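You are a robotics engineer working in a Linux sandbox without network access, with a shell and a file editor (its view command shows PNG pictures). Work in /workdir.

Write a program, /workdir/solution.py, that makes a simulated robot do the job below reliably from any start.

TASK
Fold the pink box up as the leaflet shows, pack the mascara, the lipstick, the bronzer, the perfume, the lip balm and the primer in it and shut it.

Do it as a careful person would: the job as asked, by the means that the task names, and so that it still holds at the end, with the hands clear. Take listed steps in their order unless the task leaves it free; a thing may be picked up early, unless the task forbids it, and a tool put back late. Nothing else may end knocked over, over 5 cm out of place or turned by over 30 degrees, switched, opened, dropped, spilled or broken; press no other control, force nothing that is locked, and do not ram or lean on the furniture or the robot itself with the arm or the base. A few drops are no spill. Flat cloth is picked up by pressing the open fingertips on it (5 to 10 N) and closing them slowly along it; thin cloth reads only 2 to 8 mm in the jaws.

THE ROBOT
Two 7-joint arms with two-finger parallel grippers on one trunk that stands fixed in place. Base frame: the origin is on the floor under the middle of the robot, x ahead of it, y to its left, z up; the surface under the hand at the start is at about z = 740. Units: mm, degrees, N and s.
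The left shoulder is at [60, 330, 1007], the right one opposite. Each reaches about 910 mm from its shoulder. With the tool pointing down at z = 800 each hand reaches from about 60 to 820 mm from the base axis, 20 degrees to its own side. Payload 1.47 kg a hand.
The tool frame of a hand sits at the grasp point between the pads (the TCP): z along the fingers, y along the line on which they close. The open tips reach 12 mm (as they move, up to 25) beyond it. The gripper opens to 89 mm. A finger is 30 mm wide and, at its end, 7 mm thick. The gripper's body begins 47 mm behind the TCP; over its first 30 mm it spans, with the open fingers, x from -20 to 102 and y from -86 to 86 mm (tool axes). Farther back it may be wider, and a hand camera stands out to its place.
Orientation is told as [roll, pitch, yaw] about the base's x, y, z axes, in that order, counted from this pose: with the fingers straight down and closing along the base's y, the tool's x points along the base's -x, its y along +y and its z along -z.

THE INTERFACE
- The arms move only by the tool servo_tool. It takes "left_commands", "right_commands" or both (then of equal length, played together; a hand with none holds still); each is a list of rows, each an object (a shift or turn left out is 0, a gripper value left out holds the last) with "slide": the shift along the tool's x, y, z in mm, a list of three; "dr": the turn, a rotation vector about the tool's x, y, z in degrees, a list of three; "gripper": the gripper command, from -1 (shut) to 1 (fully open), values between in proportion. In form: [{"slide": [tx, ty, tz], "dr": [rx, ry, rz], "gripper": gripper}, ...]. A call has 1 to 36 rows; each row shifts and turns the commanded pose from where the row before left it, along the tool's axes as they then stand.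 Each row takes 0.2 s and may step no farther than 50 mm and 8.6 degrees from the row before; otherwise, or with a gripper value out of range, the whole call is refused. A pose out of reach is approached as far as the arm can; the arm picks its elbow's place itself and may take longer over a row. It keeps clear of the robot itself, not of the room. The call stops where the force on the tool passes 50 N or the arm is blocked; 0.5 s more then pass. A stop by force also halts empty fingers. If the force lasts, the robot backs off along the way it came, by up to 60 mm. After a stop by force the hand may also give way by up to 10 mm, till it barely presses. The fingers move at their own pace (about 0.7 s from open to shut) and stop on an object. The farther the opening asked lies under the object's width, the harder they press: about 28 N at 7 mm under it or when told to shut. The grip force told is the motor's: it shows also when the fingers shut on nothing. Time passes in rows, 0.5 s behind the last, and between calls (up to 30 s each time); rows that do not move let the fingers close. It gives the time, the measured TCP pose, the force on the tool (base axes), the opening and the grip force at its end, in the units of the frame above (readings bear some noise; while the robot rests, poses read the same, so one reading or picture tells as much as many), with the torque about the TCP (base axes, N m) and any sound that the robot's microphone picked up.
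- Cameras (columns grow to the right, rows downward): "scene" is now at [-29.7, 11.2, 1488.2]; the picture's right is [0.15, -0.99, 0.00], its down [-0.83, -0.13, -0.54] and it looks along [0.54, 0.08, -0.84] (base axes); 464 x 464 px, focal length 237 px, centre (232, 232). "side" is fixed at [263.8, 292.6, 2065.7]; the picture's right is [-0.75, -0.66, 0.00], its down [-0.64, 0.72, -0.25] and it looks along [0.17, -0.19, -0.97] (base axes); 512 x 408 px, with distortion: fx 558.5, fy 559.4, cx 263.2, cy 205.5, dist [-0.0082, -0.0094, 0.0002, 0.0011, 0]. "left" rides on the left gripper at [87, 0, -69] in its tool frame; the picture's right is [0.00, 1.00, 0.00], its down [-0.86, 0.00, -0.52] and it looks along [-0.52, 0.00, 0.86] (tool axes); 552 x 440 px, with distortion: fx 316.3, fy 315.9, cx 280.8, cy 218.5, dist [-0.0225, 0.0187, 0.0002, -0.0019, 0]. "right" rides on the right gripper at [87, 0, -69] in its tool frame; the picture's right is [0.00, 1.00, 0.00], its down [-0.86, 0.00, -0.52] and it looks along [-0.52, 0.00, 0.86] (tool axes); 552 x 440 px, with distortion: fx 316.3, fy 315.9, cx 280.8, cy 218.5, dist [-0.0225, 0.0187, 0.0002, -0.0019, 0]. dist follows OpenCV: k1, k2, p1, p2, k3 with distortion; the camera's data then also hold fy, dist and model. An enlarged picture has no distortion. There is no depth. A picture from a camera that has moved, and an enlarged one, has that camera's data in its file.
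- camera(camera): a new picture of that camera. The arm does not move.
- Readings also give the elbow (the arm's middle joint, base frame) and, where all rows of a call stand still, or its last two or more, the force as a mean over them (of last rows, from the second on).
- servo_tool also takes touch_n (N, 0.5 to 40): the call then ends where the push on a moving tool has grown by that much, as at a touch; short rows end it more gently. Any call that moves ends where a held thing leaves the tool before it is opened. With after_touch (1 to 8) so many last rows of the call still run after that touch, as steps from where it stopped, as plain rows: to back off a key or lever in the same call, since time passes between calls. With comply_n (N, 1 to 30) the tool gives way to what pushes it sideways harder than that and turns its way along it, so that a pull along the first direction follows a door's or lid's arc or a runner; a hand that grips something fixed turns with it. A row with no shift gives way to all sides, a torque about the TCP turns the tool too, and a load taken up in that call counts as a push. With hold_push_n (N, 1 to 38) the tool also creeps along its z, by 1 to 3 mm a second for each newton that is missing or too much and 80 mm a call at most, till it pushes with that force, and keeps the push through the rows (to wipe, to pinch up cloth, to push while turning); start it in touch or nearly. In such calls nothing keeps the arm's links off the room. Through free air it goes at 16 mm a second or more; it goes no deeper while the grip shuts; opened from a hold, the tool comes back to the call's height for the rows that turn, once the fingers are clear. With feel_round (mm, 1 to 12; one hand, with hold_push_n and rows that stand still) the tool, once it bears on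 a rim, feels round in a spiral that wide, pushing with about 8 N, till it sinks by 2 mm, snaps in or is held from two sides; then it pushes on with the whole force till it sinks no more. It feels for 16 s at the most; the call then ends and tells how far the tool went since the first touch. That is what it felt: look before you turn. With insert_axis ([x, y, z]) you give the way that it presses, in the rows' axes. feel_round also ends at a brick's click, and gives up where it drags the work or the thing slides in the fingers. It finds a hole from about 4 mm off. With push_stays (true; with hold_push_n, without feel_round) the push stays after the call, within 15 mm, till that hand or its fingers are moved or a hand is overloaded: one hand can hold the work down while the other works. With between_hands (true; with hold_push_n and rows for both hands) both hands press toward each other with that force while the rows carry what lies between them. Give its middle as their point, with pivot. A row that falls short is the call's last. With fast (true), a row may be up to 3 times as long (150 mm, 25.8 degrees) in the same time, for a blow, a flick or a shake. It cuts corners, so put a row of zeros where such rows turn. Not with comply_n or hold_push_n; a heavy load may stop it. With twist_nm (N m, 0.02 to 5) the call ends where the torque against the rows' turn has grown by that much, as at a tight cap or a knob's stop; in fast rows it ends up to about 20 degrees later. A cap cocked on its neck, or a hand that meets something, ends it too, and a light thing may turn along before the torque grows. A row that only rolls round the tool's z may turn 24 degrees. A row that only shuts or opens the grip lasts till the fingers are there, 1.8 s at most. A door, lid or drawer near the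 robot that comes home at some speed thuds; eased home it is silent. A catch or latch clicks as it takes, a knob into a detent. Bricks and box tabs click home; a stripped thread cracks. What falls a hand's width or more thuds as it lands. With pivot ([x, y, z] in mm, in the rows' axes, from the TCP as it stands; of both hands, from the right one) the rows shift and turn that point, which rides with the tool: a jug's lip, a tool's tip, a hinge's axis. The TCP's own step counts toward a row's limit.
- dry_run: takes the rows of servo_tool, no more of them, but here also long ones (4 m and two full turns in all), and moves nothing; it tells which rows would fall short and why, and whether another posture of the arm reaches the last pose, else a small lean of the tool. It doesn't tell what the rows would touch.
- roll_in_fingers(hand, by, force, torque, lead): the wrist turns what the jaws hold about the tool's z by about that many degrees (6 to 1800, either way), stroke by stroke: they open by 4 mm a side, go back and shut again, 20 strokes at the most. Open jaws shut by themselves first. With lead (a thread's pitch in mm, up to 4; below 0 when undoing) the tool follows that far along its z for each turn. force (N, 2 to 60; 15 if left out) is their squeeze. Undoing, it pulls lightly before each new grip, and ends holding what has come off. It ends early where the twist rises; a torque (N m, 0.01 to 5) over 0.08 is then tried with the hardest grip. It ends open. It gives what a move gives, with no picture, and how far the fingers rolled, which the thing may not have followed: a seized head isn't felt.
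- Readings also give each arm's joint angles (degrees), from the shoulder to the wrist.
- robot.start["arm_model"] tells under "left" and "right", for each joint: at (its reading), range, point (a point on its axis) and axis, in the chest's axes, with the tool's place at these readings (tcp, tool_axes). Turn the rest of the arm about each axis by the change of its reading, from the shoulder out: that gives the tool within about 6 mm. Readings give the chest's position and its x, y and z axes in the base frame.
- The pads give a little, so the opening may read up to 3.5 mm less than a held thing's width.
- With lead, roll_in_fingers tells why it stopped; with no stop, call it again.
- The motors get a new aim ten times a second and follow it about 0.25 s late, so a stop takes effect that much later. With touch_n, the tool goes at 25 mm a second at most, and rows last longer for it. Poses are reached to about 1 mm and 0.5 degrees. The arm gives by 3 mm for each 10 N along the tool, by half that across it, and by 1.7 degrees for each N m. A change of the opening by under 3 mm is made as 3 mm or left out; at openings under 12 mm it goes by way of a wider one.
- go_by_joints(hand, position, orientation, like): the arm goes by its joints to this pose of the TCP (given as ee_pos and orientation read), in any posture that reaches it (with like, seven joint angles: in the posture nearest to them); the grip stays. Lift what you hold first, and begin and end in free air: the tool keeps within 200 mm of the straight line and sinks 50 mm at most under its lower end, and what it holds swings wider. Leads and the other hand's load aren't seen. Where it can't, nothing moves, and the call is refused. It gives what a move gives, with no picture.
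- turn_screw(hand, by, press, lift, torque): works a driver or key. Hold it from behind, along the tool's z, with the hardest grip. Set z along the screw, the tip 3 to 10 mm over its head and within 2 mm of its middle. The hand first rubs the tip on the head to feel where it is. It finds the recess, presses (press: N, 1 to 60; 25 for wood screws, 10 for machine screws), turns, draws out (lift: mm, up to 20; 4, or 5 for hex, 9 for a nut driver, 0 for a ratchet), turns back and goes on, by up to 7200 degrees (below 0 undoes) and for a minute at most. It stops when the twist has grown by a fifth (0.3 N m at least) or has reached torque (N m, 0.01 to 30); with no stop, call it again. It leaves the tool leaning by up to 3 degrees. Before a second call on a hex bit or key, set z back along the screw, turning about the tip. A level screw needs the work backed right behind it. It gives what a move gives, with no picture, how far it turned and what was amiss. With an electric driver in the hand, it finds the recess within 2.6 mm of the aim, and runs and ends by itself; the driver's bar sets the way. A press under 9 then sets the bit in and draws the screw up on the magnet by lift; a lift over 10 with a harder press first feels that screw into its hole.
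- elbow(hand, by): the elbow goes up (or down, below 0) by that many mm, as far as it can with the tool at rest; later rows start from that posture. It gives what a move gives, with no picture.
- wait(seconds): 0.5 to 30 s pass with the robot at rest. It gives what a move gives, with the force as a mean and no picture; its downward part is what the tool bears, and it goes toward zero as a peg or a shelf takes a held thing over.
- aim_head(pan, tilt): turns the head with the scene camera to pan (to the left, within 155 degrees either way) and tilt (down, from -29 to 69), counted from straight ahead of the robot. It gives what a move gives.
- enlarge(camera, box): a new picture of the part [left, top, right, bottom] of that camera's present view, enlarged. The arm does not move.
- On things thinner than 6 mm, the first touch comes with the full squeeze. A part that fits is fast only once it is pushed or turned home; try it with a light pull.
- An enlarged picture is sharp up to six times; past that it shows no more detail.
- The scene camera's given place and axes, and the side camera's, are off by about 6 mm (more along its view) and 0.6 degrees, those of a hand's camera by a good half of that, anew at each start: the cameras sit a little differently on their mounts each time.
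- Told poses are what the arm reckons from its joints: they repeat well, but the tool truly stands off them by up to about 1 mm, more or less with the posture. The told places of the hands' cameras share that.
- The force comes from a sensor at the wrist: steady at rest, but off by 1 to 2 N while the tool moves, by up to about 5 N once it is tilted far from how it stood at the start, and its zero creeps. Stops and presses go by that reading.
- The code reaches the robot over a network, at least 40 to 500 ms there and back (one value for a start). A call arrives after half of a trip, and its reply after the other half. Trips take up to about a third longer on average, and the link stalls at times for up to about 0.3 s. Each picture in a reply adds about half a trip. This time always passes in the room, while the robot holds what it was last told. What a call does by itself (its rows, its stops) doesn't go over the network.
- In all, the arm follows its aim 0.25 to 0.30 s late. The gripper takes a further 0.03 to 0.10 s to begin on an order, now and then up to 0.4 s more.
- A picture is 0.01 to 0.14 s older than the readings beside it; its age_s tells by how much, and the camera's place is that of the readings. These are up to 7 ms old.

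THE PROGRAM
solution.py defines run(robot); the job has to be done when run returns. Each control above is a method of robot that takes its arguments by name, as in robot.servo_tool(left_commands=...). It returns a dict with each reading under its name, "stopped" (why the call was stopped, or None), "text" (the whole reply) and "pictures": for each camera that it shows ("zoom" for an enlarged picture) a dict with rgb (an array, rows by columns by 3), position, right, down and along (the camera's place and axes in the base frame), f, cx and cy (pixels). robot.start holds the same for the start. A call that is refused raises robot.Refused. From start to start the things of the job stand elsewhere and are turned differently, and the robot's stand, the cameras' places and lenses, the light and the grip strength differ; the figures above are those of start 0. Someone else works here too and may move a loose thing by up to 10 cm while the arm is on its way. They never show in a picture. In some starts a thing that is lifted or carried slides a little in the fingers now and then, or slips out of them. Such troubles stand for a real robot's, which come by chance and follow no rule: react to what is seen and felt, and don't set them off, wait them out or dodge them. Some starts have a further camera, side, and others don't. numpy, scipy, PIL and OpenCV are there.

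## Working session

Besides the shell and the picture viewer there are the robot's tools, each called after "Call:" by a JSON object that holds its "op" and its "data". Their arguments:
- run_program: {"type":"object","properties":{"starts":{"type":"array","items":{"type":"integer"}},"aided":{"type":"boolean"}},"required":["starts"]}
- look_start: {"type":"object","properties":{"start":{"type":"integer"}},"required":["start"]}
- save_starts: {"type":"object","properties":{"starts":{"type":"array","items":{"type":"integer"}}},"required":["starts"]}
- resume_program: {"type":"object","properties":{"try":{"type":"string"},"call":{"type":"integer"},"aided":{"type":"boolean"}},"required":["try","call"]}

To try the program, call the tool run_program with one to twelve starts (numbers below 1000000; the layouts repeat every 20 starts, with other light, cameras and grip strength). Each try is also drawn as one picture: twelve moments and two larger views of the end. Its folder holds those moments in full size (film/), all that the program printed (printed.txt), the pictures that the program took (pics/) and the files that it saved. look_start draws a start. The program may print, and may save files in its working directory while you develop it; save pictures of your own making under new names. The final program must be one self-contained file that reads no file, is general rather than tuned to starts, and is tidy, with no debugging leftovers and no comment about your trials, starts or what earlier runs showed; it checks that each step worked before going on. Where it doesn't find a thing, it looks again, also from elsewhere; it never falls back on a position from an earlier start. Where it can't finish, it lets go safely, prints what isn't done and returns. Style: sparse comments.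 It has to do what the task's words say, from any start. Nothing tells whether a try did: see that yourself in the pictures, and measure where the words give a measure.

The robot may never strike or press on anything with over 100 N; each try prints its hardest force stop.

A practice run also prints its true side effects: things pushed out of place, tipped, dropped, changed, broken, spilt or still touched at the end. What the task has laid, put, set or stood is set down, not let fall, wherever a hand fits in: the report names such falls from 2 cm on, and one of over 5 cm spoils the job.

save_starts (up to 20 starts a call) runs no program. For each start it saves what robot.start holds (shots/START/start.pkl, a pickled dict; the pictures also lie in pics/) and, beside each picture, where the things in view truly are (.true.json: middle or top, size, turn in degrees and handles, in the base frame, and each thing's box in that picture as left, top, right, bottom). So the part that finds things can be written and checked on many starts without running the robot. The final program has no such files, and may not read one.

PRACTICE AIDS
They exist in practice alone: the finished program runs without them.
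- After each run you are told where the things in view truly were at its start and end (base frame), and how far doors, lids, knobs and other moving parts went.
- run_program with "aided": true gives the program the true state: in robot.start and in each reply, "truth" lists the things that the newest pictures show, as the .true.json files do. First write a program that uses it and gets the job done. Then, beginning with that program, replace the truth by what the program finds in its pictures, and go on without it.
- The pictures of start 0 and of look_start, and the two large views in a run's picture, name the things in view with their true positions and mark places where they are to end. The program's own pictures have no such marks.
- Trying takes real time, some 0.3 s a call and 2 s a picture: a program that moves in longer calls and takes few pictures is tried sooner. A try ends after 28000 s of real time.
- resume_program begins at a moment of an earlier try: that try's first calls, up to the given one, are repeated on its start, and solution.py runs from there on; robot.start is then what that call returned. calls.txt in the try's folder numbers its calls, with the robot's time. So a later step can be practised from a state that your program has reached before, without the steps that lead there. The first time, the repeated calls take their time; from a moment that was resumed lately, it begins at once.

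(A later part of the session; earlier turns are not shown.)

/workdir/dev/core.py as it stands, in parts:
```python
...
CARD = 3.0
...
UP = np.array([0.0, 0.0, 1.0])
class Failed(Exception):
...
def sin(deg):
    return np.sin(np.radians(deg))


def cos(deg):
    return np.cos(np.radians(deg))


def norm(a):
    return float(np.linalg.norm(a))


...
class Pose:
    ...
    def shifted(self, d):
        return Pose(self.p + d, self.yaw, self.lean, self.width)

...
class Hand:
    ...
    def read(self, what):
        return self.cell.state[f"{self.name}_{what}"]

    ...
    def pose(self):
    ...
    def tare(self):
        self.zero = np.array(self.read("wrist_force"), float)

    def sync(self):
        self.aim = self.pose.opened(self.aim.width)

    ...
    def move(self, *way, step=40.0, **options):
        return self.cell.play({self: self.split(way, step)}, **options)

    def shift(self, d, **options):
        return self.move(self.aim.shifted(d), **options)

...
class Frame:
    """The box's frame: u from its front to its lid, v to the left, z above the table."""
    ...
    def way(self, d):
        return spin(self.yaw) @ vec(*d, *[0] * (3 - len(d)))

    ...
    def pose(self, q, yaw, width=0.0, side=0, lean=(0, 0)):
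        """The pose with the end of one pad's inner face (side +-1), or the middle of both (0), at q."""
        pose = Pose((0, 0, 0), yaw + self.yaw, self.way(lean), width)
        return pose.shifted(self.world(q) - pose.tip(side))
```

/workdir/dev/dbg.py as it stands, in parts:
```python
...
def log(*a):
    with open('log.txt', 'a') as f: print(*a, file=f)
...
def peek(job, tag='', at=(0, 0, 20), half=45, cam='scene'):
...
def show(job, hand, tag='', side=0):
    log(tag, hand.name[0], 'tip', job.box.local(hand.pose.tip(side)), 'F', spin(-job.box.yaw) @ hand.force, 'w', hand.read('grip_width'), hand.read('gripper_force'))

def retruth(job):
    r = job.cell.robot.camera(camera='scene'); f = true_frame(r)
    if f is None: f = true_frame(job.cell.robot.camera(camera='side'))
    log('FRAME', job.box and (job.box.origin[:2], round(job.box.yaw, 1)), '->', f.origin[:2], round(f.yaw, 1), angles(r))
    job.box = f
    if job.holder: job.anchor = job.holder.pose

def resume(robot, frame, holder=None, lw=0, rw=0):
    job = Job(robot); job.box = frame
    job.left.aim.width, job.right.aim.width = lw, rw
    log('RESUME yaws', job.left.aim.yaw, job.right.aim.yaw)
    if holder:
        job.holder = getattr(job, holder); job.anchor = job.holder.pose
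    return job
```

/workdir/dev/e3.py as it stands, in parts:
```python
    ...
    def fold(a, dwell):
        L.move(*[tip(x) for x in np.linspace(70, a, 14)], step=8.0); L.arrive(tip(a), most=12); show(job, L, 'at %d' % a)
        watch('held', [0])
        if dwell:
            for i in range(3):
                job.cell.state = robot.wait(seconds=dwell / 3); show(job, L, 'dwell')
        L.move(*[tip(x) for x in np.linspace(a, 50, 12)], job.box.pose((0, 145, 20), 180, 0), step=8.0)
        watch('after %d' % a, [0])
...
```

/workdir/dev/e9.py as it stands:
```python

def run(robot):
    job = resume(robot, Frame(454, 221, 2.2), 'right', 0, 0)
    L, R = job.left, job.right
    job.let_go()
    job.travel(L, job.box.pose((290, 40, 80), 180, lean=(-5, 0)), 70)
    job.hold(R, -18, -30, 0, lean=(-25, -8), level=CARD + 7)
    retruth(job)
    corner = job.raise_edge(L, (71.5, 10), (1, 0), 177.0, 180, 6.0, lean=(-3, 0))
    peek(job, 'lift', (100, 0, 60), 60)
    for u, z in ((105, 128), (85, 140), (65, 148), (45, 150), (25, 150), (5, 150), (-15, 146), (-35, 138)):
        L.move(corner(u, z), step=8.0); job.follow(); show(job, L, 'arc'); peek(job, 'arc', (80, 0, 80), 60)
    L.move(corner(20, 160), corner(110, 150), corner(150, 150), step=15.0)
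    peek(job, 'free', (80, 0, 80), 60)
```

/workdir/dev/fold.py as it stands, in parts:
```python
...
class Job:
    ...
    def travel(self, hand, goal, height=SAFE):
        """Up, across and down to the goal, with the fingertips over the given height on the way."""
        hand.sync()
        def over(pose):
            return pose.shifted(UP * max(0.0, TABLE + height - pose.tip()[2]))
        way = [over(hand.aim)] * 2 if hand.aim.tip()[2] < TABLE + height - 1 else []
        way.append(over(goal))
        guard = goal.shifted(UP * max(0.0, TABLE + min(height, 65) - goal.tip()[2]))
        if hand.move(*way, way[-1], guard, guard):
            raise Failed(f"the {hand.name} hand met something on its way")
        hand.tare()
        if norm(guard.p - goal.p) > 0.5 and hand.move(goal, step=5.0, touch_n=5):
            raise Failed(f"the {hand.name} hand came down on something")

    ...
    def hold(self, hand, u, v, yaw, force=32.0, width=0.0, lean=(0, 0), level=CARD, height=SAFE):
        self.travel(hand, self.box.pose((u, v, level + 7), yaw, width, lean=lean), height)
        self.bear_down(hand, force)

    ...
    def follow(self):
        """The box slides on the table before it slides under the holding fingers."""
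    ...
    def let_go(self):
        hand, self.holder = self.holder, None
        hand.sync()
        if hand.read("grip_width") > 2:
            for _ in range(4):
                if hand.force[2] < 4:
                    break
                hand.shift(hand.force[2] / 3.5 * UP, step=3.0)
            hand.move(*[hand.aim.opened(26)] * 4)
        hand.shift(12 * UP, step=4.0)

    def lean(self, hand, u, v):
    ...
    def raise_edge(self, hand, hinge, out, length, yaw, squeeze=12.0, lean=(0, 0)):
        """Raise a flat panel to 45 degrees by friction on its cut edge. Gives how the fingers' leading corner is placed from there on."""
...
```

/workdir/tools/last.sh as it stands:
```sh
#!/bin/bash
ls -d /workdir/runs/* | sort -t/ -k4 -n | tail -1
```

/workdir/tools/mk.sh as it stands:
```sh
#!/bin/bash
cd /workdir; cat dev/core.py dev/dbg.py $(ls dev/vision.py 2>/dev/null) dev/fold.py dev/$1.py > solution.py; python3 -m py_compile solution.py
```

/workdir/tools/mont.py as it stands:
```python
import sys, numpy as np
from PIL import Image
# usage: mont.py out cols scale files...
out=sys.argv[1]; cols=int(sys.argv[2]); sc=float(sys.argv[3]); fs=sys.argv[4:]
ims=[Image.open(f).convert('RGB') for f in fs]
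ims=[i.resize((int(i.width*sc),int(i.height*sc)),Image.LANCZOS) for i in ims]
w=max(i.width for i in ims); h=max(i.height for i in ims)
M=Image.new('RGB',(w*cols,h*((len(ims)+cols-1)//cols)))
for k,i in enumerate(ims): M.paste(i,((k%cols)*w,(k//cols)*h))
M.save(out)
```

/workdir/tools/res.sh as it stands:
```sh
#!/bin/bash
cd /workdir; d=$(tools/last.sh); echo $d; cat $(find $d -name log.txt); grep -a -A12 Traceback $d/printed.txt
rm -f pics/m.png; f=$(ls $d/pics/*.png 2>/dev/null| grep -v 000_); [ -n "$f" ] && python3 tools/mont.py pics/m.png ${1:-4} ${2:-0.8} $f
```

Call:
{"op": "resume_program", "data": {"try": "045_start0", "call": 271, "aided": true}}

```text
start 0: the program crashed; ended at 415 s after 4 calls; force stops 0; side effects: sample box is still touched; picture: runs/047_start0/film.png
truly, at the start (base frame, mm): pink box middle [430.0, 180.0, 741.0], turned -91.0 degrees; mascara middle [505.0, -78.0, 757.0], turned -105.0 degrees; pink box inside top [431.0, 180.0, 743.0], turned -91.0 degrees; lipstick middle [582.0, -86.0, 758.0], turned -105.0 degrees; bronzer middle [425.0, -30.0, 757.0], turned -105.0 degrees; perfume middle [558.0, -177.0, 761.0], turned -105.0 degrees; lip balm middle [460.0, -163.0, 758.0], turned -105.0 degrees; primer middle [398.0, -122.0, 760.0], turned -105.0 degrees; pink box right side middle [428.0, 57.0, 741.0], turned to 0.0 degrees (shut 90.0, open 0.0); pink box back wall middle [523.0, 179.0, 741.0], turned to -0.0 degrees (shut 90.0, open 0.0); pink box right back ear middle [521.0, 56.0, 741.0], turned to 0.0 degrees (shut 90.0, open 0.0); pink box front wall middle [336.0, 181.0, 741.0], turned to -0.0 degrees (shut 90.0, open 0.0); pink box right front ear middle [333.0, 58.0, 741.0], turned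 to 0.0 degrees (shut 90.0, open 0.0); pink box wall top middle [311.0, 181.0, 741.0], turned to -0.0 degrees (shut 90.0, open 0.0); small work board middle [486.0, -104.0, 744.0], turned -105.0 degrees; pink box inner wall middle [287.0, 181.0, 741.0], turned to -0.0 degrees (shut 90.0, open 0.0)
truly, at the end (base frame, mm): pink box middle [452.0, 218.0, 741.0], turned -88.0 degrees; mascara middle [505.0, -78.0, 757.0], turned -105.0 degrees; pink box inside top [454.0, 218.0, 743.0], turned -88.0 degrees; bronzer middle [425.0, -30.0, 757.0], turned -105.0 degrees; perfume middle [558.0, -177.0, 761.0], turned -105.0 degrees; lip balm middle [460.0, -163.0, 758.0], turned -105.0 degrees; primer middle [398.0, -122.0, 760.0], turned -105.0 degrees; pink box inner wall middle [388.0, 216.0, 764.0], turned to 93.6 degrees (shut 90.0, open 0.0); pink box wall top middle [384.0, 216.0, 785.0], turned to 85.4 degrees (shut 90.0, open 0.0); pink box front wall middle [381.0, 216.0, 763.0], turned to 89.3 degrees (shut 90.0, open 0.0); pink box right side middle [455.0, 116.0, 763.0], turned to 88.9 degrees (shut 90.0, open 0.0); pink box lid flap middle [700.0, 226.0, 759.0], turned to 89.9 degrees (shut 90.0, open 0.0); pink box right back ear middle [523.0, 143.0, 763.0], turned to 89.2 degrees (shut 90.0, open 0.0); pink box back wall middle [546.0, 221.0, 741.0], turned to -0.0 degrees (shut 90.0, open 0.0); pink box left side middle [449.0, 320.0, 763.0], turned to 88.9 degrees (shut 90.0, open 0.0); pink box left lid wing middle [633.0, 321.0, 758.0], turned to 89.7 degrees (shut 90.0, open 0.0)
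truly, parts that move: pink box right side turns from 90 (shut) to 0 (open) degrees: 0 at the start, 0 to 88.9 on the way, 88.9 at the end; pink box back wall turns from 90 (shut) to 0 (open) degrees: -0 at the start, -0.1 to -0 on the way, -0 at the end; pink box right back ear turns from 90 (shut) to 0 (open) degrees: 0 at the start, 0 to 89.2 on the way, 89.2 at the end; pink box front wall turns from 90 (shut) to 0 (open) degrees: -0 at the start, -0 to 89.3 on the way, 89.3 at the end; pink box right front ear turns from 90 (shut) to 0 (open) degrees: 0 at the start, 0 to 0 on the way, 0 at the end; pink box wall top turns from 90 (shut) to 0 (open) degrees: -0 at the start, -0 to 85.4 on the way, 85.4 at the end; pink box inner wall turns from 90 (shut) to 0 (open) degrees: -0 at the start, -0 to 93.6 on the way, 93.6 at the end; pink box lid turns from 90 (shut) to 0 (open) degrees: 0 at the start, 0 to 0 on the way, 0 at the end
Traceback (most recent call last):
  File "solution.py", line 470, in run
    job.hold(R, -18, -30, 0, lean=(-25, -8), level=CARD + 7)
    ~~~~~~~~^^^^^^^^^^^^^^^^^^^^^^^^^^^^^^^^^^^^^^^^^^^^^^^^
  File "solution.py", line 293, in hold
    self.travel(hand, self.box.pose((u, v, level + 7), yaw, width, lean=lean), height)
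    ~~~~~~~~~~~^^^^^^^^^^^^^^^^^^^^^^^^^^^^^^^^^^^^^^^^^^^^^^^^^^^^^^^^^^^^^^^^^^^^^^^
  File "solution.py", line 287, in travel
    raise Failed(f"the {hand.name} hand came down on something")
<run_path>.Failed: the right hand came down on something
```

```bash
cd /workdir && tools/res.sh 5 0.7
```

```text
/workdir/runs/047_start0
RESUME yaws 181.19213531175873 -178.82302789008926
Traceback (most recent call last):
  File "solution.py", line 470, in run
    job.hold(R, -18, -30, 0, lean=(-25, -8), level=CARD + 7)
    ~~~~~~~~^^^^^^^^^^^^^^^^^^^^^^^^^^^^^^^^^^^^^^^^^^^^^^^^
  File "solution.py", line 293, in hold
    self.travel(hand, self.box.pose((u, v, level + 7), yaw, width, lean=lean), height)
    ~~~~~~~~~~~^^^^^^^^^^^^^^^^^^^^^^^^^^^^^^^^^^^^^^^^^^^^^^^^^^^^^^^^^^^^^^^^^^^^^^^
  File "solution.py", line 287, in travel
    raise Failed(f"the {hand.name} hand came down on something")
```

View /workdir/pics/m.png

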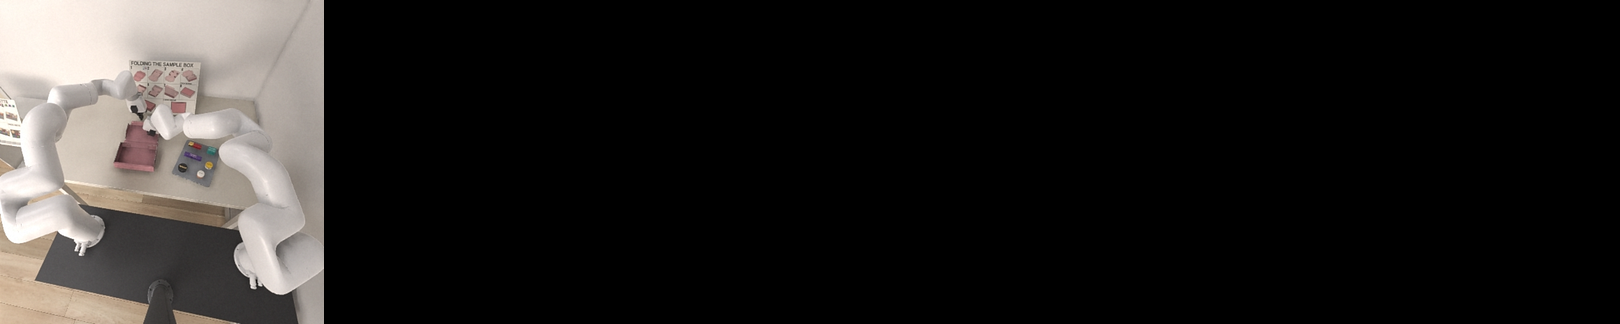

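```bash
cd /workdir && ls runs/047_start0/film; cat runs/047_start0/printed.txt | head -20; tail -5 runs/047_start0/calls.txt
```

```text
00_402s.png
01_402s.png
02_402s.png
03_402s.png
04_402s.png
05_402s.png
06_402s.png
07_402s.png
08_402s.png
09_415s.png
10_415s.png
11_415s.png
Traceback (most recent call last):
  File "solution.py", line 470, in run
    job.hold(R, -18, -30, 0, lean=(-25, -8), level=CARD + 7)
    ~~~~~~~~^^^^^^^^^^^^^^^^^^^^^^^^^^^^^^^^^^^^^^^^^^^^^^^^
  File "solution.py", line 293, in hold
    self.travel(hand, self.box.pose((u, v, level + 7), yaw, width, lean=lean), height)
    ~~~~~~~~~~~^^^^^^^^^^^^^^^^^^^^^^^^^^^^^^^^^^^^^^^^^^^^^^^^^^^^^^^^^^^^^^^^^^^^^^^
  File "solution.py", line 287, in travel
    raise Failed(f"the {hand.name} hand came down on something")
<run_path>.Failed: the right hand came down on something
271 402.1 s camera
272 403.4 s servo_tool
273 405.6 s servo_tool
274 412.6 s servo_tool
275 415.3 s servo_tool
```

View /workdir/runs/047_start0/film.png

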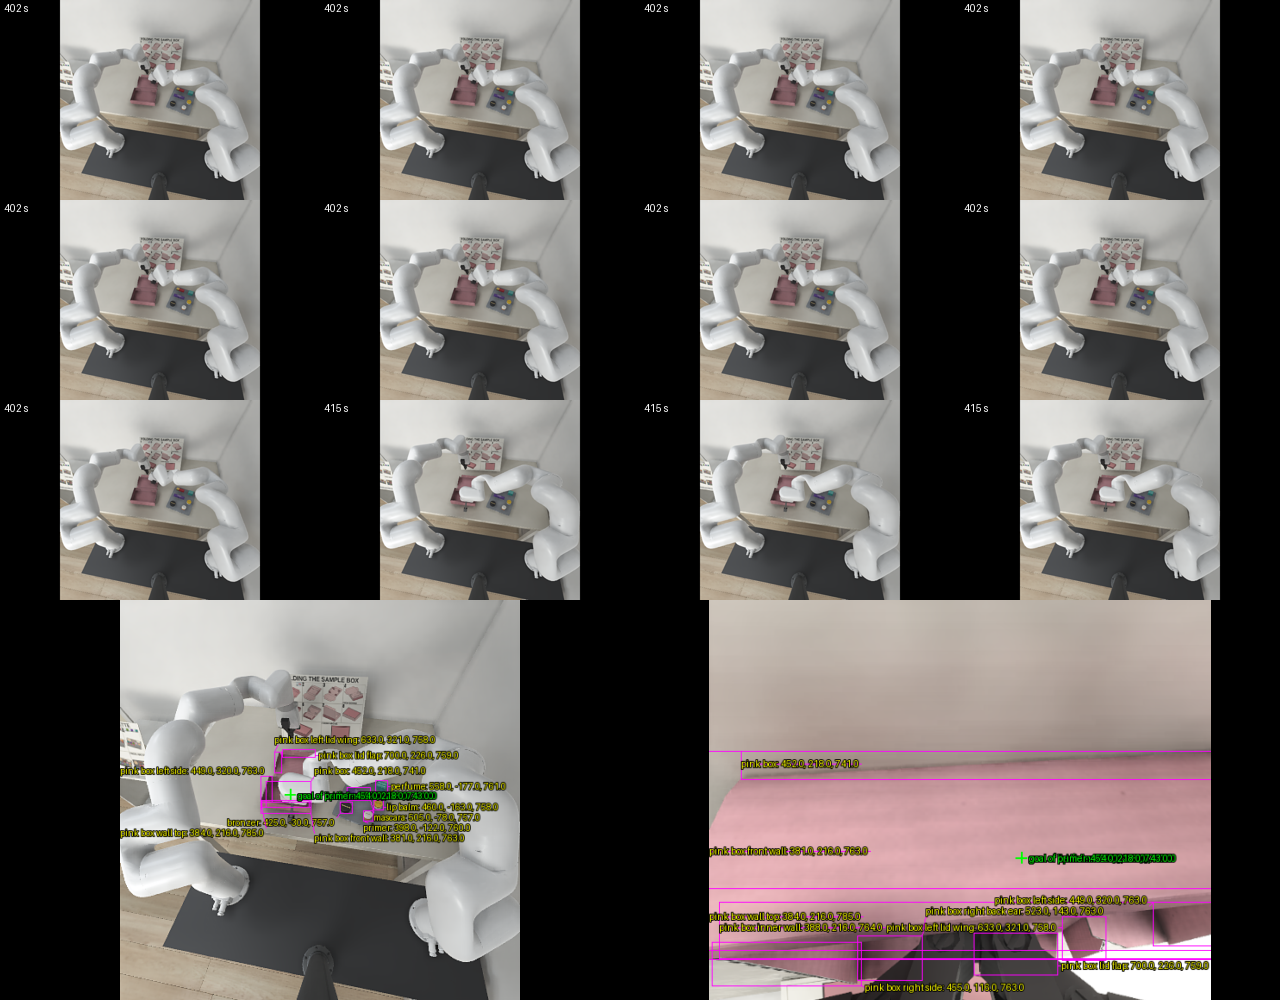

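```bash
cd /workdir && python3 - <<'EOF'
s=open('dev/fold.py').read()
s=s.replace('''            raise Failed(f"the {hand.name} hand came down on something")''','''            show(self, hand, 'came down')
            raise Failed(f"the {hand.name} hand came down on something")''')
open('dev/fold.py','w').write(s)
s=open('dev/e9.py').read()
s=s.replace('''    job.hold(R, -18, -30, 0, lean=(-25, -8), level=CARD + 7)
''','''    try:
        job.hold(R, -18, -30, 0, lean=(-25, -8), level=CARD + 7)
    except Failed:
        log(R.pose.p, R.pose.yaw, R.pose.lean, R.read('moment'), R.force)
        peek(job, 'stop', (-50, -30, 20), 40, 'side')
        job.hold(R, -10, -30, 0, lean=(-15, -8), level=CARD + 5)
''')
open('dev/e9.py','w').write(s)
EOF
tools/mk.sh e9
```

```text
(no output)
```

Call:
{"op": "resume_program", "data": {"try": "045_start0", "call": 271, "aided": true}}

```text
start 0: the program ran to its end; ended at 455 s after 37 calls; force stops 0; side effects: sample box is still touched; picture: runs/048_start0/film.png
truly, at the start (base frame, mm): pink box middle [430.0, 180.0, 741.0], turned -91.0 degrees; mascara middle [505.0, -78.0, 757.0], turned -105.0 degrees; pink box inside top [431.0, 180.0, 743.0], turned -91.0 degrees; lipstick middle [582.0, -86.0, 758.0], turned -105.0 degrees; bronzer middle [425.0, -30.0, 757.0], turned -105.0 degrees; perfume middle [558.0, -177.0, 761.0], turned -105.0 degrees; lip balm middle [460.0, -163.0, 758.0], turned -105.0 degrees; primer middle [398.0, -122.0, 760.0], turned -105.0 degrees; pink box right side middle [428.0, 57.0, 741.0], turned to 0.0 degrees (shut 90.0, open 0.0); pink box back wall middle [523.0, 179.0, 741.0], turned to -0.0 degrees (shut 90.0, open 0.0); pink box right back ear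 middle [521.0, 56.0, 741.0], turned to 0.0 degrees (shut 90.0, open 0.0); pink box front wall middle [336.0, 181.0, 741.0], turned to -0.0 degrees (shut 90.0, open 0.0); pink box right front ear middle [333.0, 58.0, 741.0], turned to 0.0 degrees (shut 90.0, open 0.0); pink box wall top middle [311.0, 181.0, 741.0], turned to -0.0 degrees (shut 90.0, open 0.0); small work board middle [486.0, -104.0, 744.0], turned -105.0 degrees; pink box inner wall middle [287.0, 181.0, 741.0], turned to -0.0 degrees (shut 90.0, open 0.0)
truly, at the end (base frame, mm): pink box middle [454.0, 221.0, 741.0], turned -88.0 degrees; mascara middle [505.0, -78.0, 757.0], turned -105.0 degrees; pink box inside top [455.0, 221.0, 743.0], turned -88.0 degrees; lipstick middle [582.0, -86.0, 758.0], turned -105.0 degrees; bronzer middle [425.0, -30.0, 757.0], turned -105.0 degrees; perfume middle [558.0, -177.0, 761.0], turned -105.0 degrees; lip balm middle [460.0, -163.0, 758.0], turned -105.0 degrees; primer middle [398.0, -122.0, 760.0], turned -105.0 degrees; pink box inner wall middle [389.0, 218.0, 764.0], turned to 93.6 degrees (shut 90.0, open 0.0); pink box wall top middle [385.0, 218.0, 785.0], turned to 85.4 degrees (shut 90.0, open 0.0); pink box front wall middle [382.0, 218.0, 763.0], turned to 89.3 degrees (shut 90.0, open 0.0); pink box right side middle [458.0, 119.0, 763.0], turned to 88.8 degrees (shut 90.0, open 0.0); pink box lid flap middle [636.0, 227.0, 866.0], turned to 87.4 degrees (shut 90.0, open 0.0); pink box right back ear middle [525.0, 146.0, 763.0], turned to 89.4 degrees (shut 90.0, open 0.0); pink box back wall middle [547.0, 224.0, 746.0], turned to 11.7 degrees (shut 90.0, open 0.0); pink box left side middle [450.0, 322.0, 763.0], turned to 88.9 degrees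 (shut 90.0, open 0.0)
truly, parts that move: pink box right side turns from 90 (shut) to 0 (open) degrees: 0 at the start, 0 to 88.9 on the way, 88.8 at the end; pink box back wall turns from 90 (shut) to 0 (open) degrees: -0 at the start, -0.1 to 36.3 on the way, 11.7 at the end; pink box right back ear turns from 90 (shut) to 0 (open) degrees: 0 at the start, 0 to 128.8 on the way, 89.4 at the end; pink box front wall turns from 90 (shut) to 0 (open) degrees: -0 at the start, -0 to 89.3 on the way, 89.3 at the end; pink box right front ear turns from 90 (shut) to 0 (open) degrees: 0 at the start, 0 to 0 on the way, 0 at the end; pink box wall top turns from 90 (shut) to 0 (open) degrees: -0 at the start, -0 to 85.4 on the way, 85.4 at the end; pink box inner wall turns from 90 (shut) to 0 (open) degrees: -0 at the start, -0 to 93.6 on the way, 93.6 at the end; pink box lid turns from 90 (shut) to 0 (open) degrees: 0 at the start, 0 to 83.1 on the way, 81.1 at the end
```

```bash
cd /workdir && tools/res.sh 5 0.7
```

```text
/workdir/runs/048_start0
RESUME yaws 181.19213531175873 -178.82302789008926
came down r tip [-21.8 -34.1   9.2] F [0.  0.6 1.1] w 0.0 22.7
[423.7 183.  771.4] 2.568335019903185 [-23.7  -7.6] [0.05, 0.07, 0.04] [0.  0.6 1.1]
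SEE stop t=415 bwall=-0 fwall=89 innerwall=94 Lside=89 lidflap=90 Rbear=89 Rside=89 walltop=85 [([452.0, 218.0, 741.0], -88.0, 0)]
hold r tip [-10.  -31.9   6.1] F [-4.5 -8.7 30.6] w 0.0 21.1
FRAME (array([455.3, 223.2]), 2.2) -> [454. 219.] 1.8 bwall=0 fwall=89 innerwall=94 Lside=89 lidflap=90 Rbear=89 Rside=89 walltop=85
table l tip [269.9  10.7   0.6] F [0.4 0.5 1.1] w 0.0 22.2
edge l tip [264.    9.7   2. ] F [ 7.3 -1.2  0. ] w 0.0 22.1
felt 0.03308435645175223
lifted l tip [209.9  10.1 125.6] F [2.6 0.7 1.1] w 0.0 22.1
SEE lift t=441 bwall=34 fwall=89 innerwall=94 lid=15 lidflap=90 Rbear=89 Rside=89 walltop=85 [([454.0, 220.0, 741.0], -88.0, 0)]
arc l tip [193.2  10.2 131.8] F [4.4 0.1 4.6] w 0.0 21.9
SEE arc t=442 bwall=20 fwall=89 innerwall=94 lid=40 lidflap=90 Rbear=89 Rside=89 walltop=85 [([454.0, 220.0, 741.0], -88.0, 0)]
arc l tip [172.7  10.2 141.4] F [2.3 1.  3. ] w 0.0 22.4
SEE arc t=444 bwall=20 fwall=89 innerwall=94 lid=50 lidflap=90 Rbear=89 Rside=89 walltop=85 [([454.0, 220.0, 741.0], -88.0, 0)]
arc l tip [151.7   9.8 148.8] F [1.3 0.3 1.9] w 0.0 21.8
SEE arc t=445 bwall=23 fwall=89 innerwall=94 lid=56 lidflap=90 Rbear=89 Rside=89 walltop=85 [([454.0, 220.0, 741.0], -88.0, 0)]
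arc l tip [131.9   9.5 150.5] F [ 1.2 -0.1  1.9] w 0.0 22.5
SEE arc t=446 bwall=22 fwall=89 innerwall=94 lid=66 lidflap=90 Rbear=89 Rside=89 walltop=85 [([454.0, 220.0, 741.0], -88.0, 0)]
arc l tip [111.5   9.5 150.3] F [1.1 0.1 1.7] w 0.0 21.8
SEE arc t=447 bwall=22 fwall=89 innerwall=94 lid=74 lidflap=90 Rbear=89 Rside=89 walltop=85 [([454.0, 220.0, 741.0], -88.0, 0)]
arc l tip [ 92.1  10.1 149.8] F [0.7 0.1 1.5] w 0.0 22.0
SEE arc t=449 bwall=26 fwall=89 innerwall=94 lid=78 lidflap=90 Rbear=89 Rside=89 walltop=85 [([454.0, 220.0, 741.0], -88.0, 0)]
arc l tip [ 72.6   9.8 146.1] F [ 2.4 -0.1  1.3] w 0.0 22.1
SEE arc t=450 bwall=29 fwall=89 innerwall=94 lid=83 lidflap=90 Rbear=92 Rside=89 walltop=85 [([454.0, 220.0, 741.0], -88.0, 0)]
arc l tip [ 58.7   9.7 145.9] F [ 9.   1.  12.7] w 0.0 22.0
SEE arc t=451 bwall=36 fwall=89 innerwall=94 lid=81 lidflap=88 Rbear=129 Rside=89 walltop=85 [([454.0, 220.0, 741.0], -88.0, 0)]
SEE free t=455 bwall=12 fwall=89 innerwall=94 Lside=89 lidflap=87 Rbear=89 Rside=89 walltop=85 [([454.0, 221.0, 741.0], -88.0, 0)]
```

```bash
cd /workdir && python3 - <<'EOF'
s=open('dev/fold.py').read()
s=s.replace('''        hand.tare()
        if norm(guard.p - goal.p) > 0.5 and hand.move(goal, step=5.0, touch_n=5):''','''        hand.sync()
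        if norm(hand.aim.p - guard.p) > 1.5:
            hand.move(guard, guard)
        hand.tare()
        if norm(guard.p - goal.p) > 0.5 and hand.move(goal, step=5.0, touch_n=5):''')
s=s.replace("        hand.shift(12 * UP, step=4.0)\n","        hand.move(hand.aim.shifted(12 * UP), hand.aim.shifted(18 * UP), hand.aim.shifted(30 * UP), step=6.0)\n")
open('dev/fold.py','w').write(s)
EOF
cat > dev/e9.py <<'EOF'

def run(robot):
    job = resume(robot, Frame(454, 221, 2.2), 'right', 0, 0)
    L, R = job.left, job.right
    job.let_go()
    job.travel(L, job.box.pose((290, 40, 80), 180, lean=(-5, 0)), 70)
    job.hold(R, -20, -30, 0, lean=(-22, -8), level=CARD + 7)
    retruth(job)
    corner = job.raise_edge(L, (71.5, 10), (1, 0), 177.0, 180, 6.0, lean=(-3, 0))
    peek(job, 'lift', (100, 0, 60), 60)
    def at(a):
        r = np.interp(a, [45, 60, 75, 90, 105, 120, 130], [177, 175, 170, 160, 152, 148, 146])
        return corner(r * cos(a), r * sin(a), slack=np.interp(a, [45, 65], [1, 0]))
    for a in range(55, 126, 10):
        L.move(at(a - 5), at(a), step=8.0); job.follow(); show(job, L, 'arc %d' % a); peek(job, 'arc', (80, 0, 80), 60)
        if norm(L.force) > 8: break
    L.move(*[at(b).shifted(job.box.way((8, 0, 8))) for b in range(a, 74, -10)], corner(110, 170), step=15.0)
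    peek(job, 'free', (80, 0, 80), 60)
EOF
tools/mk.sh e9
```

```text
(no output)
```

Call:
{"op": "resume_program", "data": {"try": "045_start0", "call": 271, "aided": true}}

```text
start 0: the program ran to its end; ended at 469 s after 40 calls; force stops 0; side effects: sample box is still touched; picture: runs/049_start0/film.png
truly, at the start (base frame, mm): pink box middle [430.0, 180.0, 741.0], turned -91.0 degrees; mascara middle [505.0, -78.0, 757.0], turned -105.0 degrees; pink box inside top [431.0, 180.0, 743.0], turned -91.0 degrees; lipstick middle [582.0, -86.0, 758.0], turned -105.0 degrees; bronzer middle [425.0, -30.0, 757.0], turned -105.0 degrees; perfume middle [558.0, -177.0, 761.0], turned -105.0 degrees; lip balm middle [460.0, -163.0, 758.0], turned -105.0 degrees; primer middle [398.0, -122.0, 760.0], turned -105.0 degrees; pink box right side middle [428.0, 57.0, 741.0], turned to 0.0 degrees (shut 90.0, open 0.0); pink box back wall middle [523.0, 179.0, 741.0], turned to -0.0 degrees (shut 90.0, open 0.0); pink box right back ear middle [521.0, 56.0, 741.0], turned to 0.0 degrees (shut 90.0, open 0.0); pink box front wall middle [336.0, 181.0, 741.0], turned to -0.0 degrees (shut 90.0, open 0.0); pink box right front ear middle [333.0, 58.0, 741.0], turned to 0.0 degrees (shut 90.0, open 0.0); pink box wall top middle [311.0, 181.0, 741.0], turned to -0.0 degrees (shut 90.0, open 0.0); small work board middle [486.0, -104.0, 744.0], turned -105.0 degrees; pink box inner wall middle [287.0, 181.0, 741.0], turned to -0.0 degrees (shut 90.0, open 0.0)
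truly, at the end (base frame, mm): pink box middle [451.0, 223.0, 741.0], turned -87.0 degrees; mascara middle [505.0, -78.0, 757.0], turned -105.0 degrees; pink box inside top [453.0, 223.0, 743.0], turned -87.0 degrees; bronzer middle [425.0, -30.0, 757.0], turned -105.0 degrees; perfume middle [558.0, -177.0, 761.0], turned -105.0 degrees; lip balm middle [460.0, -163.0, 758.0], turned -105.0 degrees; primer middle [398.0, -122.0, 760.0], turned -105.0 degrees; pink box inner wall middle [386.0, 219.0, 764.0], turned to 93.6 degrees (shut 90.0, open 0.0); pink box wall top middle [382.0, 219.0, 785.0], turned to 85.4 degrees (shut 90.0, open 0.0); pink box lid flap middle [621.0, 232.0, 887.0], turned to 88.5 degrees (shut 90.0, open 0.0); pink box front wall middle [379.0, 219.0, 763.0], turned to 89.3 degrees (shut 90.0, open 0.0); pink box right side middle [456.0, 121.0, 763.0], turned to 88.8 degrees (shut 90.0, open 0.0); pink box right back ear middle [523.0, 149.0, 763.0], turned to 89.4 degrees (shut 90.0, open 0.0); pink box back wall middle [539.0, 227.0, 756.0], turned to 41.3 degrees (shut 90.0, open 0.0); pink box lid middle [595.0, 230.0, 823.0], turned to 11.7 degrees (shut 90.0, open 0.0); pink box left side middle [445.0, 324.0, 763.0], turned to 88.8 degrees (shut 90.0, open 0.0)
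truly, parts that move: pink box right side turns from 90 (shut) to 0 (open) degrees: 0 at the start, 0 to 88.9 on the way, 88.8 at the end; pink box back wall turns from 90 (shut) to 0 (open) degrees: -0 at the start, -0.1 to 90.7 on the way, 41.3 at the end; pink box right back ear turns from 90 (shut) to 0 (open) degrees: 0 at the start, 0 to 90.6 on the way, 89.4 at the end; pink box front wall turns from 90 (shut) to 0 (open) degrees: -0 at the start, -0 to 89.3 on the way, 89.3 at the end; pink box right front ear turns from 90 (shut) to 0 (open) degrees: 0 at the start, 0 to 0 on the way, 0 at the end; pink box wall top turns from 90 (shut) to 0 (open) degrees: -0 at the start, -0 to 85.4 on the way, 85.4 at the end; pink box inner wall turns from 90 (shut) to 0 (open) degrees: -0 at the start, -0 to 93.6 on the way, 93.6 at the end; pink box lid turns from 90 (shut) to 0 (open) degrees: 0 at the start, 0 to 28.5 on the way, 11.7 at the end
```

```bash
cd /workdir && tools/res.sh 4 0.8
```

```text
/workdir/runs/049_start0
RESUME yaws 181.19213531175873 -178.82302789008926
hold r tip [-20.1 -30.3   8. ] F [-3.  -6.8 29.5] w 0.0 21.9
FRAME (array([455.2, 223.6]), 2.2) -> [453. 220.] 1.8 bwall=0 fwall=89 Lbear=89 Llidwing=90 Lside=89 lidflap=90 Rbear=89 Rside=89 walltop=85
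table l tip [271.4   9.7   0.9] F [-0.4  0.   2.3] w 0.0 22.6
edge l tip [264.1   9.1   0.9] F [ 8.2 -1.5  0.5] w 0.0 22.6
felt 0.14328997374212804
lifted l tip [208.7   9.1 124.7] F [ 1.6 -0.1 -0.1] w 0.0 22.0
table l tip [269.9   9.9   0.7] F [0.2 0.6 1.2] w 0.0 22.8
edge l tip [262.4   9.5   3.6] F [ 8.1 -0.8  1.6] w 0.0 21.7
felt -1.6210852395509505
lifted l tip [208.1   9.7 125. ] F [ 1.4  1.2 -0.2] w 0.0 22.1
SEE lift t=454 bwall=28 fwall=89 innerwall=94 Llidwing=90 lid=24 lidflap=90 Rbear=89 Rside=89 walltop=85 [([452.0, 221.0, 741.0], -88.0, 0)]
arc 55 l tip [184.2   9.2 144.2] F [1.4 0.6 0.1] w 0.0 21.7
SEE arc t=455 bwall=36 fwall=89 innerwall=94 Llidwing=90 lid=26 lidflap=90 Rbear=89 Rside=89 walltop=85 [([453.0, 221.0, 741.0], -88.0, 0)]
arc 65 l tip [158.8   8.7 157.5] F [ 1.7 -0.3  1. ] w 0.0 21.9
SEE arc t=457 bwall=46 fwall=89 innerwall=94 Llidwing=90 lid=26 lidflap=90 Rbear=89 Rside=89 walltop=85 [([453.0, 221.0, 741.0], -88.0, 0)]
arc 75 l tip [129.3   8.9 164.3] F [ 0.9  0.1 -0.2] w 0.0 22.2
SEE arc t=458 bwall=56 fwall=89 innerwall=94 Llidwing=90 lid=27 lidflap=90 Rbear=89 Rside=89 walltop=85 [([453.0, 221.0, 741.0], -88.0, 0)]
arc 85 l tip [ 98.9   8.6 164.3] F [ 0.8  0.1 -0.2] w 0.0 21.9
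SEE arc t=461 bwall=67 fwall=89 innerwall=94 Llidwing=90 lid=26 lidflap=90 Rbear=89 Rside=89 walltop=85 [([453.0, 221.0, 741.0], -88.0, 0)]
arc 95 l tip [ 71.5   8.5 157.7] F [ 0.7 -0.3  0.7] w 0.0 22.0
SEE arc t=462 bwall=78 fwall=89 innerwall=94 Llidwing=90 lid=25 lidflap=90 Rbear=89 Rside=89 walltop=85 [([453.0, 221.0, 741.0], -88.0, 0)]
arc 105 l tip [ 45.6   8.4 148.3] F [ 0.6 -0.1  0.4] w 0.0 21.9
SEE arc t=464 bwall=89 fwall=89 innerwall=94 lid=24 lidflap=90 Rbear=89 Rlidwing=90 Rside=89 walltop=85 [([453.0, 221.0, 741.0], -88.0, 0)]
arc 115 l tip [ 32.8   8.9 142.5] F [17.   2.4  5.9] w 0.0 22.0
SEE arc t=466 bwall=91 fwall=89 innerwall=94 lid=28 lidflap=80 Rbear=91 Rlidwing=90 Rside=89 walltop=85 [([451.0, 222.0, 741.0], -87.0, 0)]
SEE free t=469 bwall=41 fwall=89 innerwall=94 Lside=89 lid=12 lidflap=88 Rbear=89 Rside=89 walltop=85 [([451.0, 223.0, 741.0], -87.0, 0)]
```

View /workdir/pics/m.png

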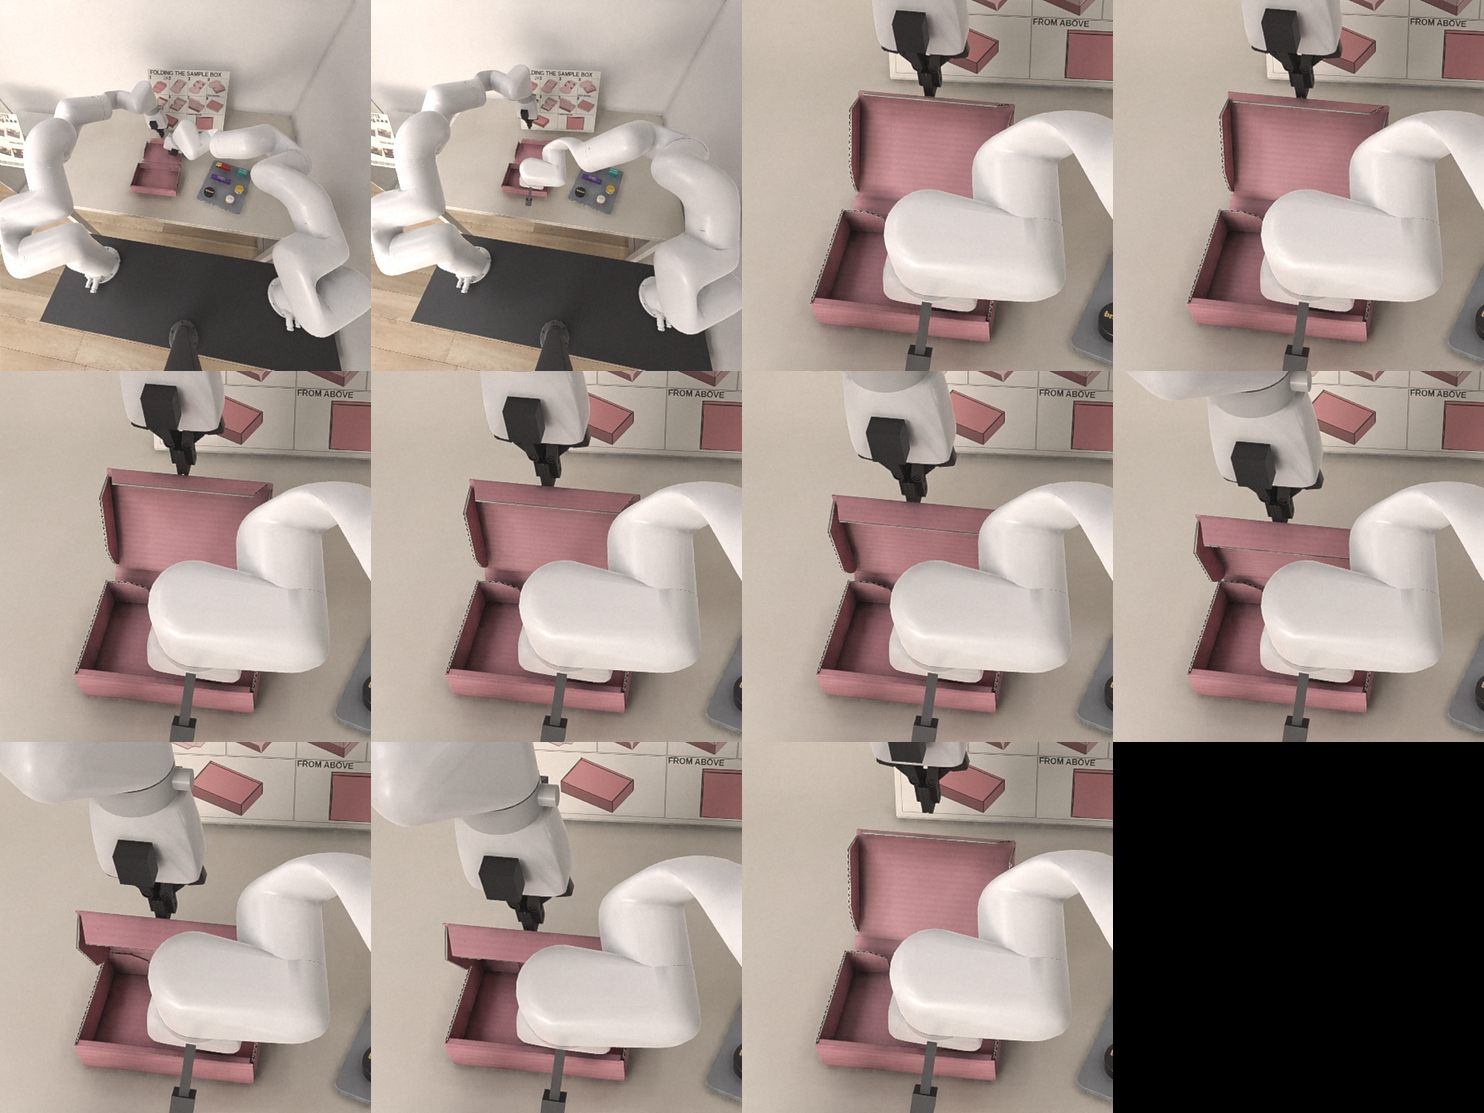

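```bash
cd /workdir && python3 - <<'EOF'
import json,glob,numpy as np
np.set_printoptions(suppress=True,precision=0,linewidth=200)
names=['mascara','lipstick','bronzer','perfume','lip balm','primer']
for s in range(20):
    T={}
    for f in glob.glob(f'shots/{s}/pics/*.true.json'):
        d=json.load(open(f)); d=d if isinstance(d,list) else d.get('things',d.get('truth'))
        for t in d: T[t['name']]=t
    b=T.get('small work board'); p=T['pink box']
    out=f"{s:2d} box {p['centre'][:2]} {p['yaw']+90:.0f} board {b and b['centre'][:2]} {b and b['yaw']} "
    for n in names:
        if n in T:
            c=np.array(T[n]['centre'][:2]); 
            loc=None
            if b:
                a=np.radians(b['yaw']); d=c-b['centre'][:2]; loc=np.array([d[0]*np.cos(a)+d[1]*np.sin(a),-d[0]*np.sin(a)+d[1]*np.cos(a)])
            out+=f"| {n[:4]} {np.linalg.norm(c-[60,-330]):.0f} {loc} {(T[n]['yaw']-b['yaw']) if b else ''}"
    print(out)
print(T['mascara'],T['perfume'],T['lipstick'])
EOF
cat tools/top.py | head -40
```

```text
 0 box [430.0, 180.0] -1 board [486.0, -104.0] -105.0 | masc 511 [-30.  12.] 0.0| lips 576 [-42.  88.] 0.0| bron 472 [-56. -78.] 0.0| perf 521 [52. 88.] 0.0| lip  433 [ 64. -10.] 0.0| prim 397 [ 40. -80.] 0.0
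 1 box [435.0, 164.0] -2 board [484.0, -91.0] -90.0 | masc 513 [-29.  13.] 0.0| lips 584 [-41.  89.] 0.0| bron 455 [-56. -77.] 0.0| perf 545 [53. 88.] 0.0| lip  449 [ 64. -10.] 0.0| prim 397 [ 40. -80.] 0.0
 2 box [483.0, 103.0] -3 board [544.0, -150.0] -87.0 | masc 538 [-30.  13.] 0.0| lips 613 [-41.  88.] 0.0| bron 466 [-56. -77.] 0.0| perf 590 [53. 88.] 0.0| lip  491 [ 64. -10.] 0.0| prim 428 [ 40. -80.] 0.0
 3 box [484.0, 175.0] 10 board None None | masc 497 None | lips 570 None | bron 435 None | perf 536 None | lip  438 None | prim 382 None 
 4 box [521.0, 93.0] -17 board None None | masc 479 None | lips 551 None | bron 417 None | perf 516 None | lip  419 None | prim 364 None 
 5 box [494.0, 175.0] 17 board [496.0, -136.0] 124.0 | masc 472 [-30.  12.] 0.0| lips 402 [-42.  88.] 0.0| bron 566 [-55. -78.] 0.0| perf 383 [52. 88.] 0.0| lip  480 [ 65. -10.] 0.0| prim 551 [ 41. -80.] 0.0
 6 box [509.0, 135.0] -9 board [511.0, -176.0] 170.0 | masc 497 [-30.  12.] 0.0| lips 481 [-42.  88.] 0.0| bron 564 [-55. -78.] 0.0| perf 391 [52. 88.] 0.0| lip  426 [65. -9.] 0.0| prim 488 [ 40. -79.] 0.0
 7 box [481.0, 167.0] -2 board [433.0, -77.0] -92.0 | masc 479 [-30.  12.] 0.0| lips 547 [-43.  88.] 0.0| bron 430 [-56. -79.] 0.0| perf 500 [51. 88.] 0.0| lip  408 [ 63. -10.] 0.0| prim 362 [ 40. -81.] 0.0
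 8 box [489.0, 184.0] 15 board [454.0, -132.0] -98.0 | masc 468 [-30.  12.] 0.0| lips 537 [-41.  88.] 0.0| bron 419 [-57. -78.] 0.0| perf 491 [53. 87.] 0.0| lip  398 [ 64. -11.] 0.0| prim 353 [ 40. -80.] 0.0
 9 box [542.0, 125.0] -12 board [487.0, -149.0] 93.0 | masc 443 [-29.  12.] 0.0| lips 367 [-41.  88.] 0.0| bron 524 [-56. -78.] 0.0| perf 407 [53. 87.] 0.0| lip  499 [ 65. -10.] 0.0| prim 553 [ 40. -80.] 0.0
10 box [473.0, 173.0] -10 board None None | masc 423 None | lips 460 None | bron 356 None | perf 533 None | lip  493 None | prim 445 None 
11 box [528.0, 175.0] -14 board [536.0, -113.0] -109.0 | masc 552 [-30.  12.] 0.0| lips 616 [-41.  88.] 0.0| bron 514 [-56. -77.] 0.0| perf 559 [53. 88.] 0.0| lip  473 [65. -9.] 0.0| prim 438 [ 40. -80.] 0.0
12 box [556.0, 193.0] 1 board [546.0, -127.0] -149.0 | masc 558 [-30.  12.] 0.0| lips 586 [-41.  89.] 0.0| bron 578 [-57. -78.] 0.0| perf 496 [53. 87.] 0.0| lip  462 [ 64. -10.] 0.0| prim 482 [ 40. -80.] 0.0
13 box [443.0, 120.0] -2 board None None | masc 391 None | lips 350 None | bron 477 None | perf 280 None | lip  353 None | prim 426 None 
14 box [494.0, 153.0] 26 board None None | masc 536 None | lips 613 None | bron 456 None | perf 601 None | lip  502 None | prim 435 None 
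15 box [480.0, 175.0] 3 board [479.0, -105.0] -175.0 | masc 499 [-30.  12.] 0.0| lips 490 [-42.  88.] 0.0| bron 560 [-56. -78.] 0.0| perf 398 [52. 88.] 0.0| lip  422 [ 64. -11.] 0.0| prim 479 [ 40. -80.] 0.0
16 box [431.0, 193.0] -11 board None None | masc 510 None | lips 486 None | bron 583 None | perf 401 None | lip  446 None | prim 512 None 
17 box [495.0, 188.0] -16 board [459.0, -123.0] -108.0 | masc 480 [-30.  12.] 0.0| lips 543 [-42.  88.] 0.0| bron 445 [-57. -78.] 0.0| perf 484 [53. 88.] 0.0| lip  399 [ 63. -10.] 0.0| prim 367 [ 40. -80.] 0.0
18 box [549.0, 172.0] -19 board [547.0, -129.0] -108.0 | masc 556 [-30.  12.] 0.0| lips 622 [-42.  88.] 0.0| bron 512 [-56. -78.] 0.0| perf 569 [51. 88.] 0.0| lip  480 [ 64. -10.] 0.0| prim 441 [ 41. -79.] 0.0
19 box [455.0, 162.0] 32 board [503.0, -135.0] 9.0 | masc 459 [-30.  12.] 0.0| lips 475 [-43.  88.] 0.0| bron 415 [-56. -78.] 0.0| perf 561 [51. 88.] 0.0| lip  544 [64. -9.] 0.0| prim 510 [ 40. -79.] 0.0
{'name': 'mascara', 'centre': [472.0, -128.0, 757.0], 'size': [96.0, 19.0, 19.0], 'yaw': 9.0, 'tilt': 0, 'foot_top_z': [748.0, 767.0], 'box': [31, 96, 96, 182]} {'name': 'perfume', 'centre': [540.0, -40.0, 761.0], 'size': [42.0, 34.0, 26.0], 'yaw': 9.0, 'tilt': 0, 'foot_top_z': [748.0, 774.0], 'box': [129, 174, 172, 214]} {'name': 'lipstick', 'centre': [447.0, -55.0, 758.0], 'size': [72.0, 20.0, 20.0], 'yaw': 9.0, 'tilt': 0, 'foot_top_z': [748.0, 768.0], 'box': [97, 86, 144, 154]}
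import sys; sys.path.insert(0,'tools')
from rect import *
def top(f,x0=150,x1=1000,y0=-400,y1=600,s=0.4):
    cam=json.load(open(f.replace('.png','.json'))); im=np.array(Image.open(f).convert('RGB'))
    Y,X=np.meshgrid(np.arange(y1,y0,-1/s),np.arange(x1,x0,-1/s))
    q=proj(cam,np.stack([X,Y,np.full_like(X,742)],-1)).astype(np.float32)-0.5
    out=cv2.remap(im,q[...,0],q[...,1],cv2.INTER_CUBIC)
    for x in range(200,x1,100):
        for y in range(-300,y1,100): cv2.circle(out,(int((y1-y)*s),int((x1-x)*s)),1,(255,0,0) if (y==0 or x==300) else (0,0,255),-1)
    return out
if __name__=='__main__':
    rows=[]
    for r in range(4):
        rows.append(np.hstack([cv2.putText(top(f'shots/{5*r+c}/pics/000_{sys.argv[1]}.png'),str(5*r+c),(5,20),0,0.7,(255,255,0),2) for c in range(5)]))
    Image.fromarray(np.vstack(rows)).save('pics/top.png')
```

```bash
cd /workdir && python3 tools/top.py scene
```

```text
(no output)
```

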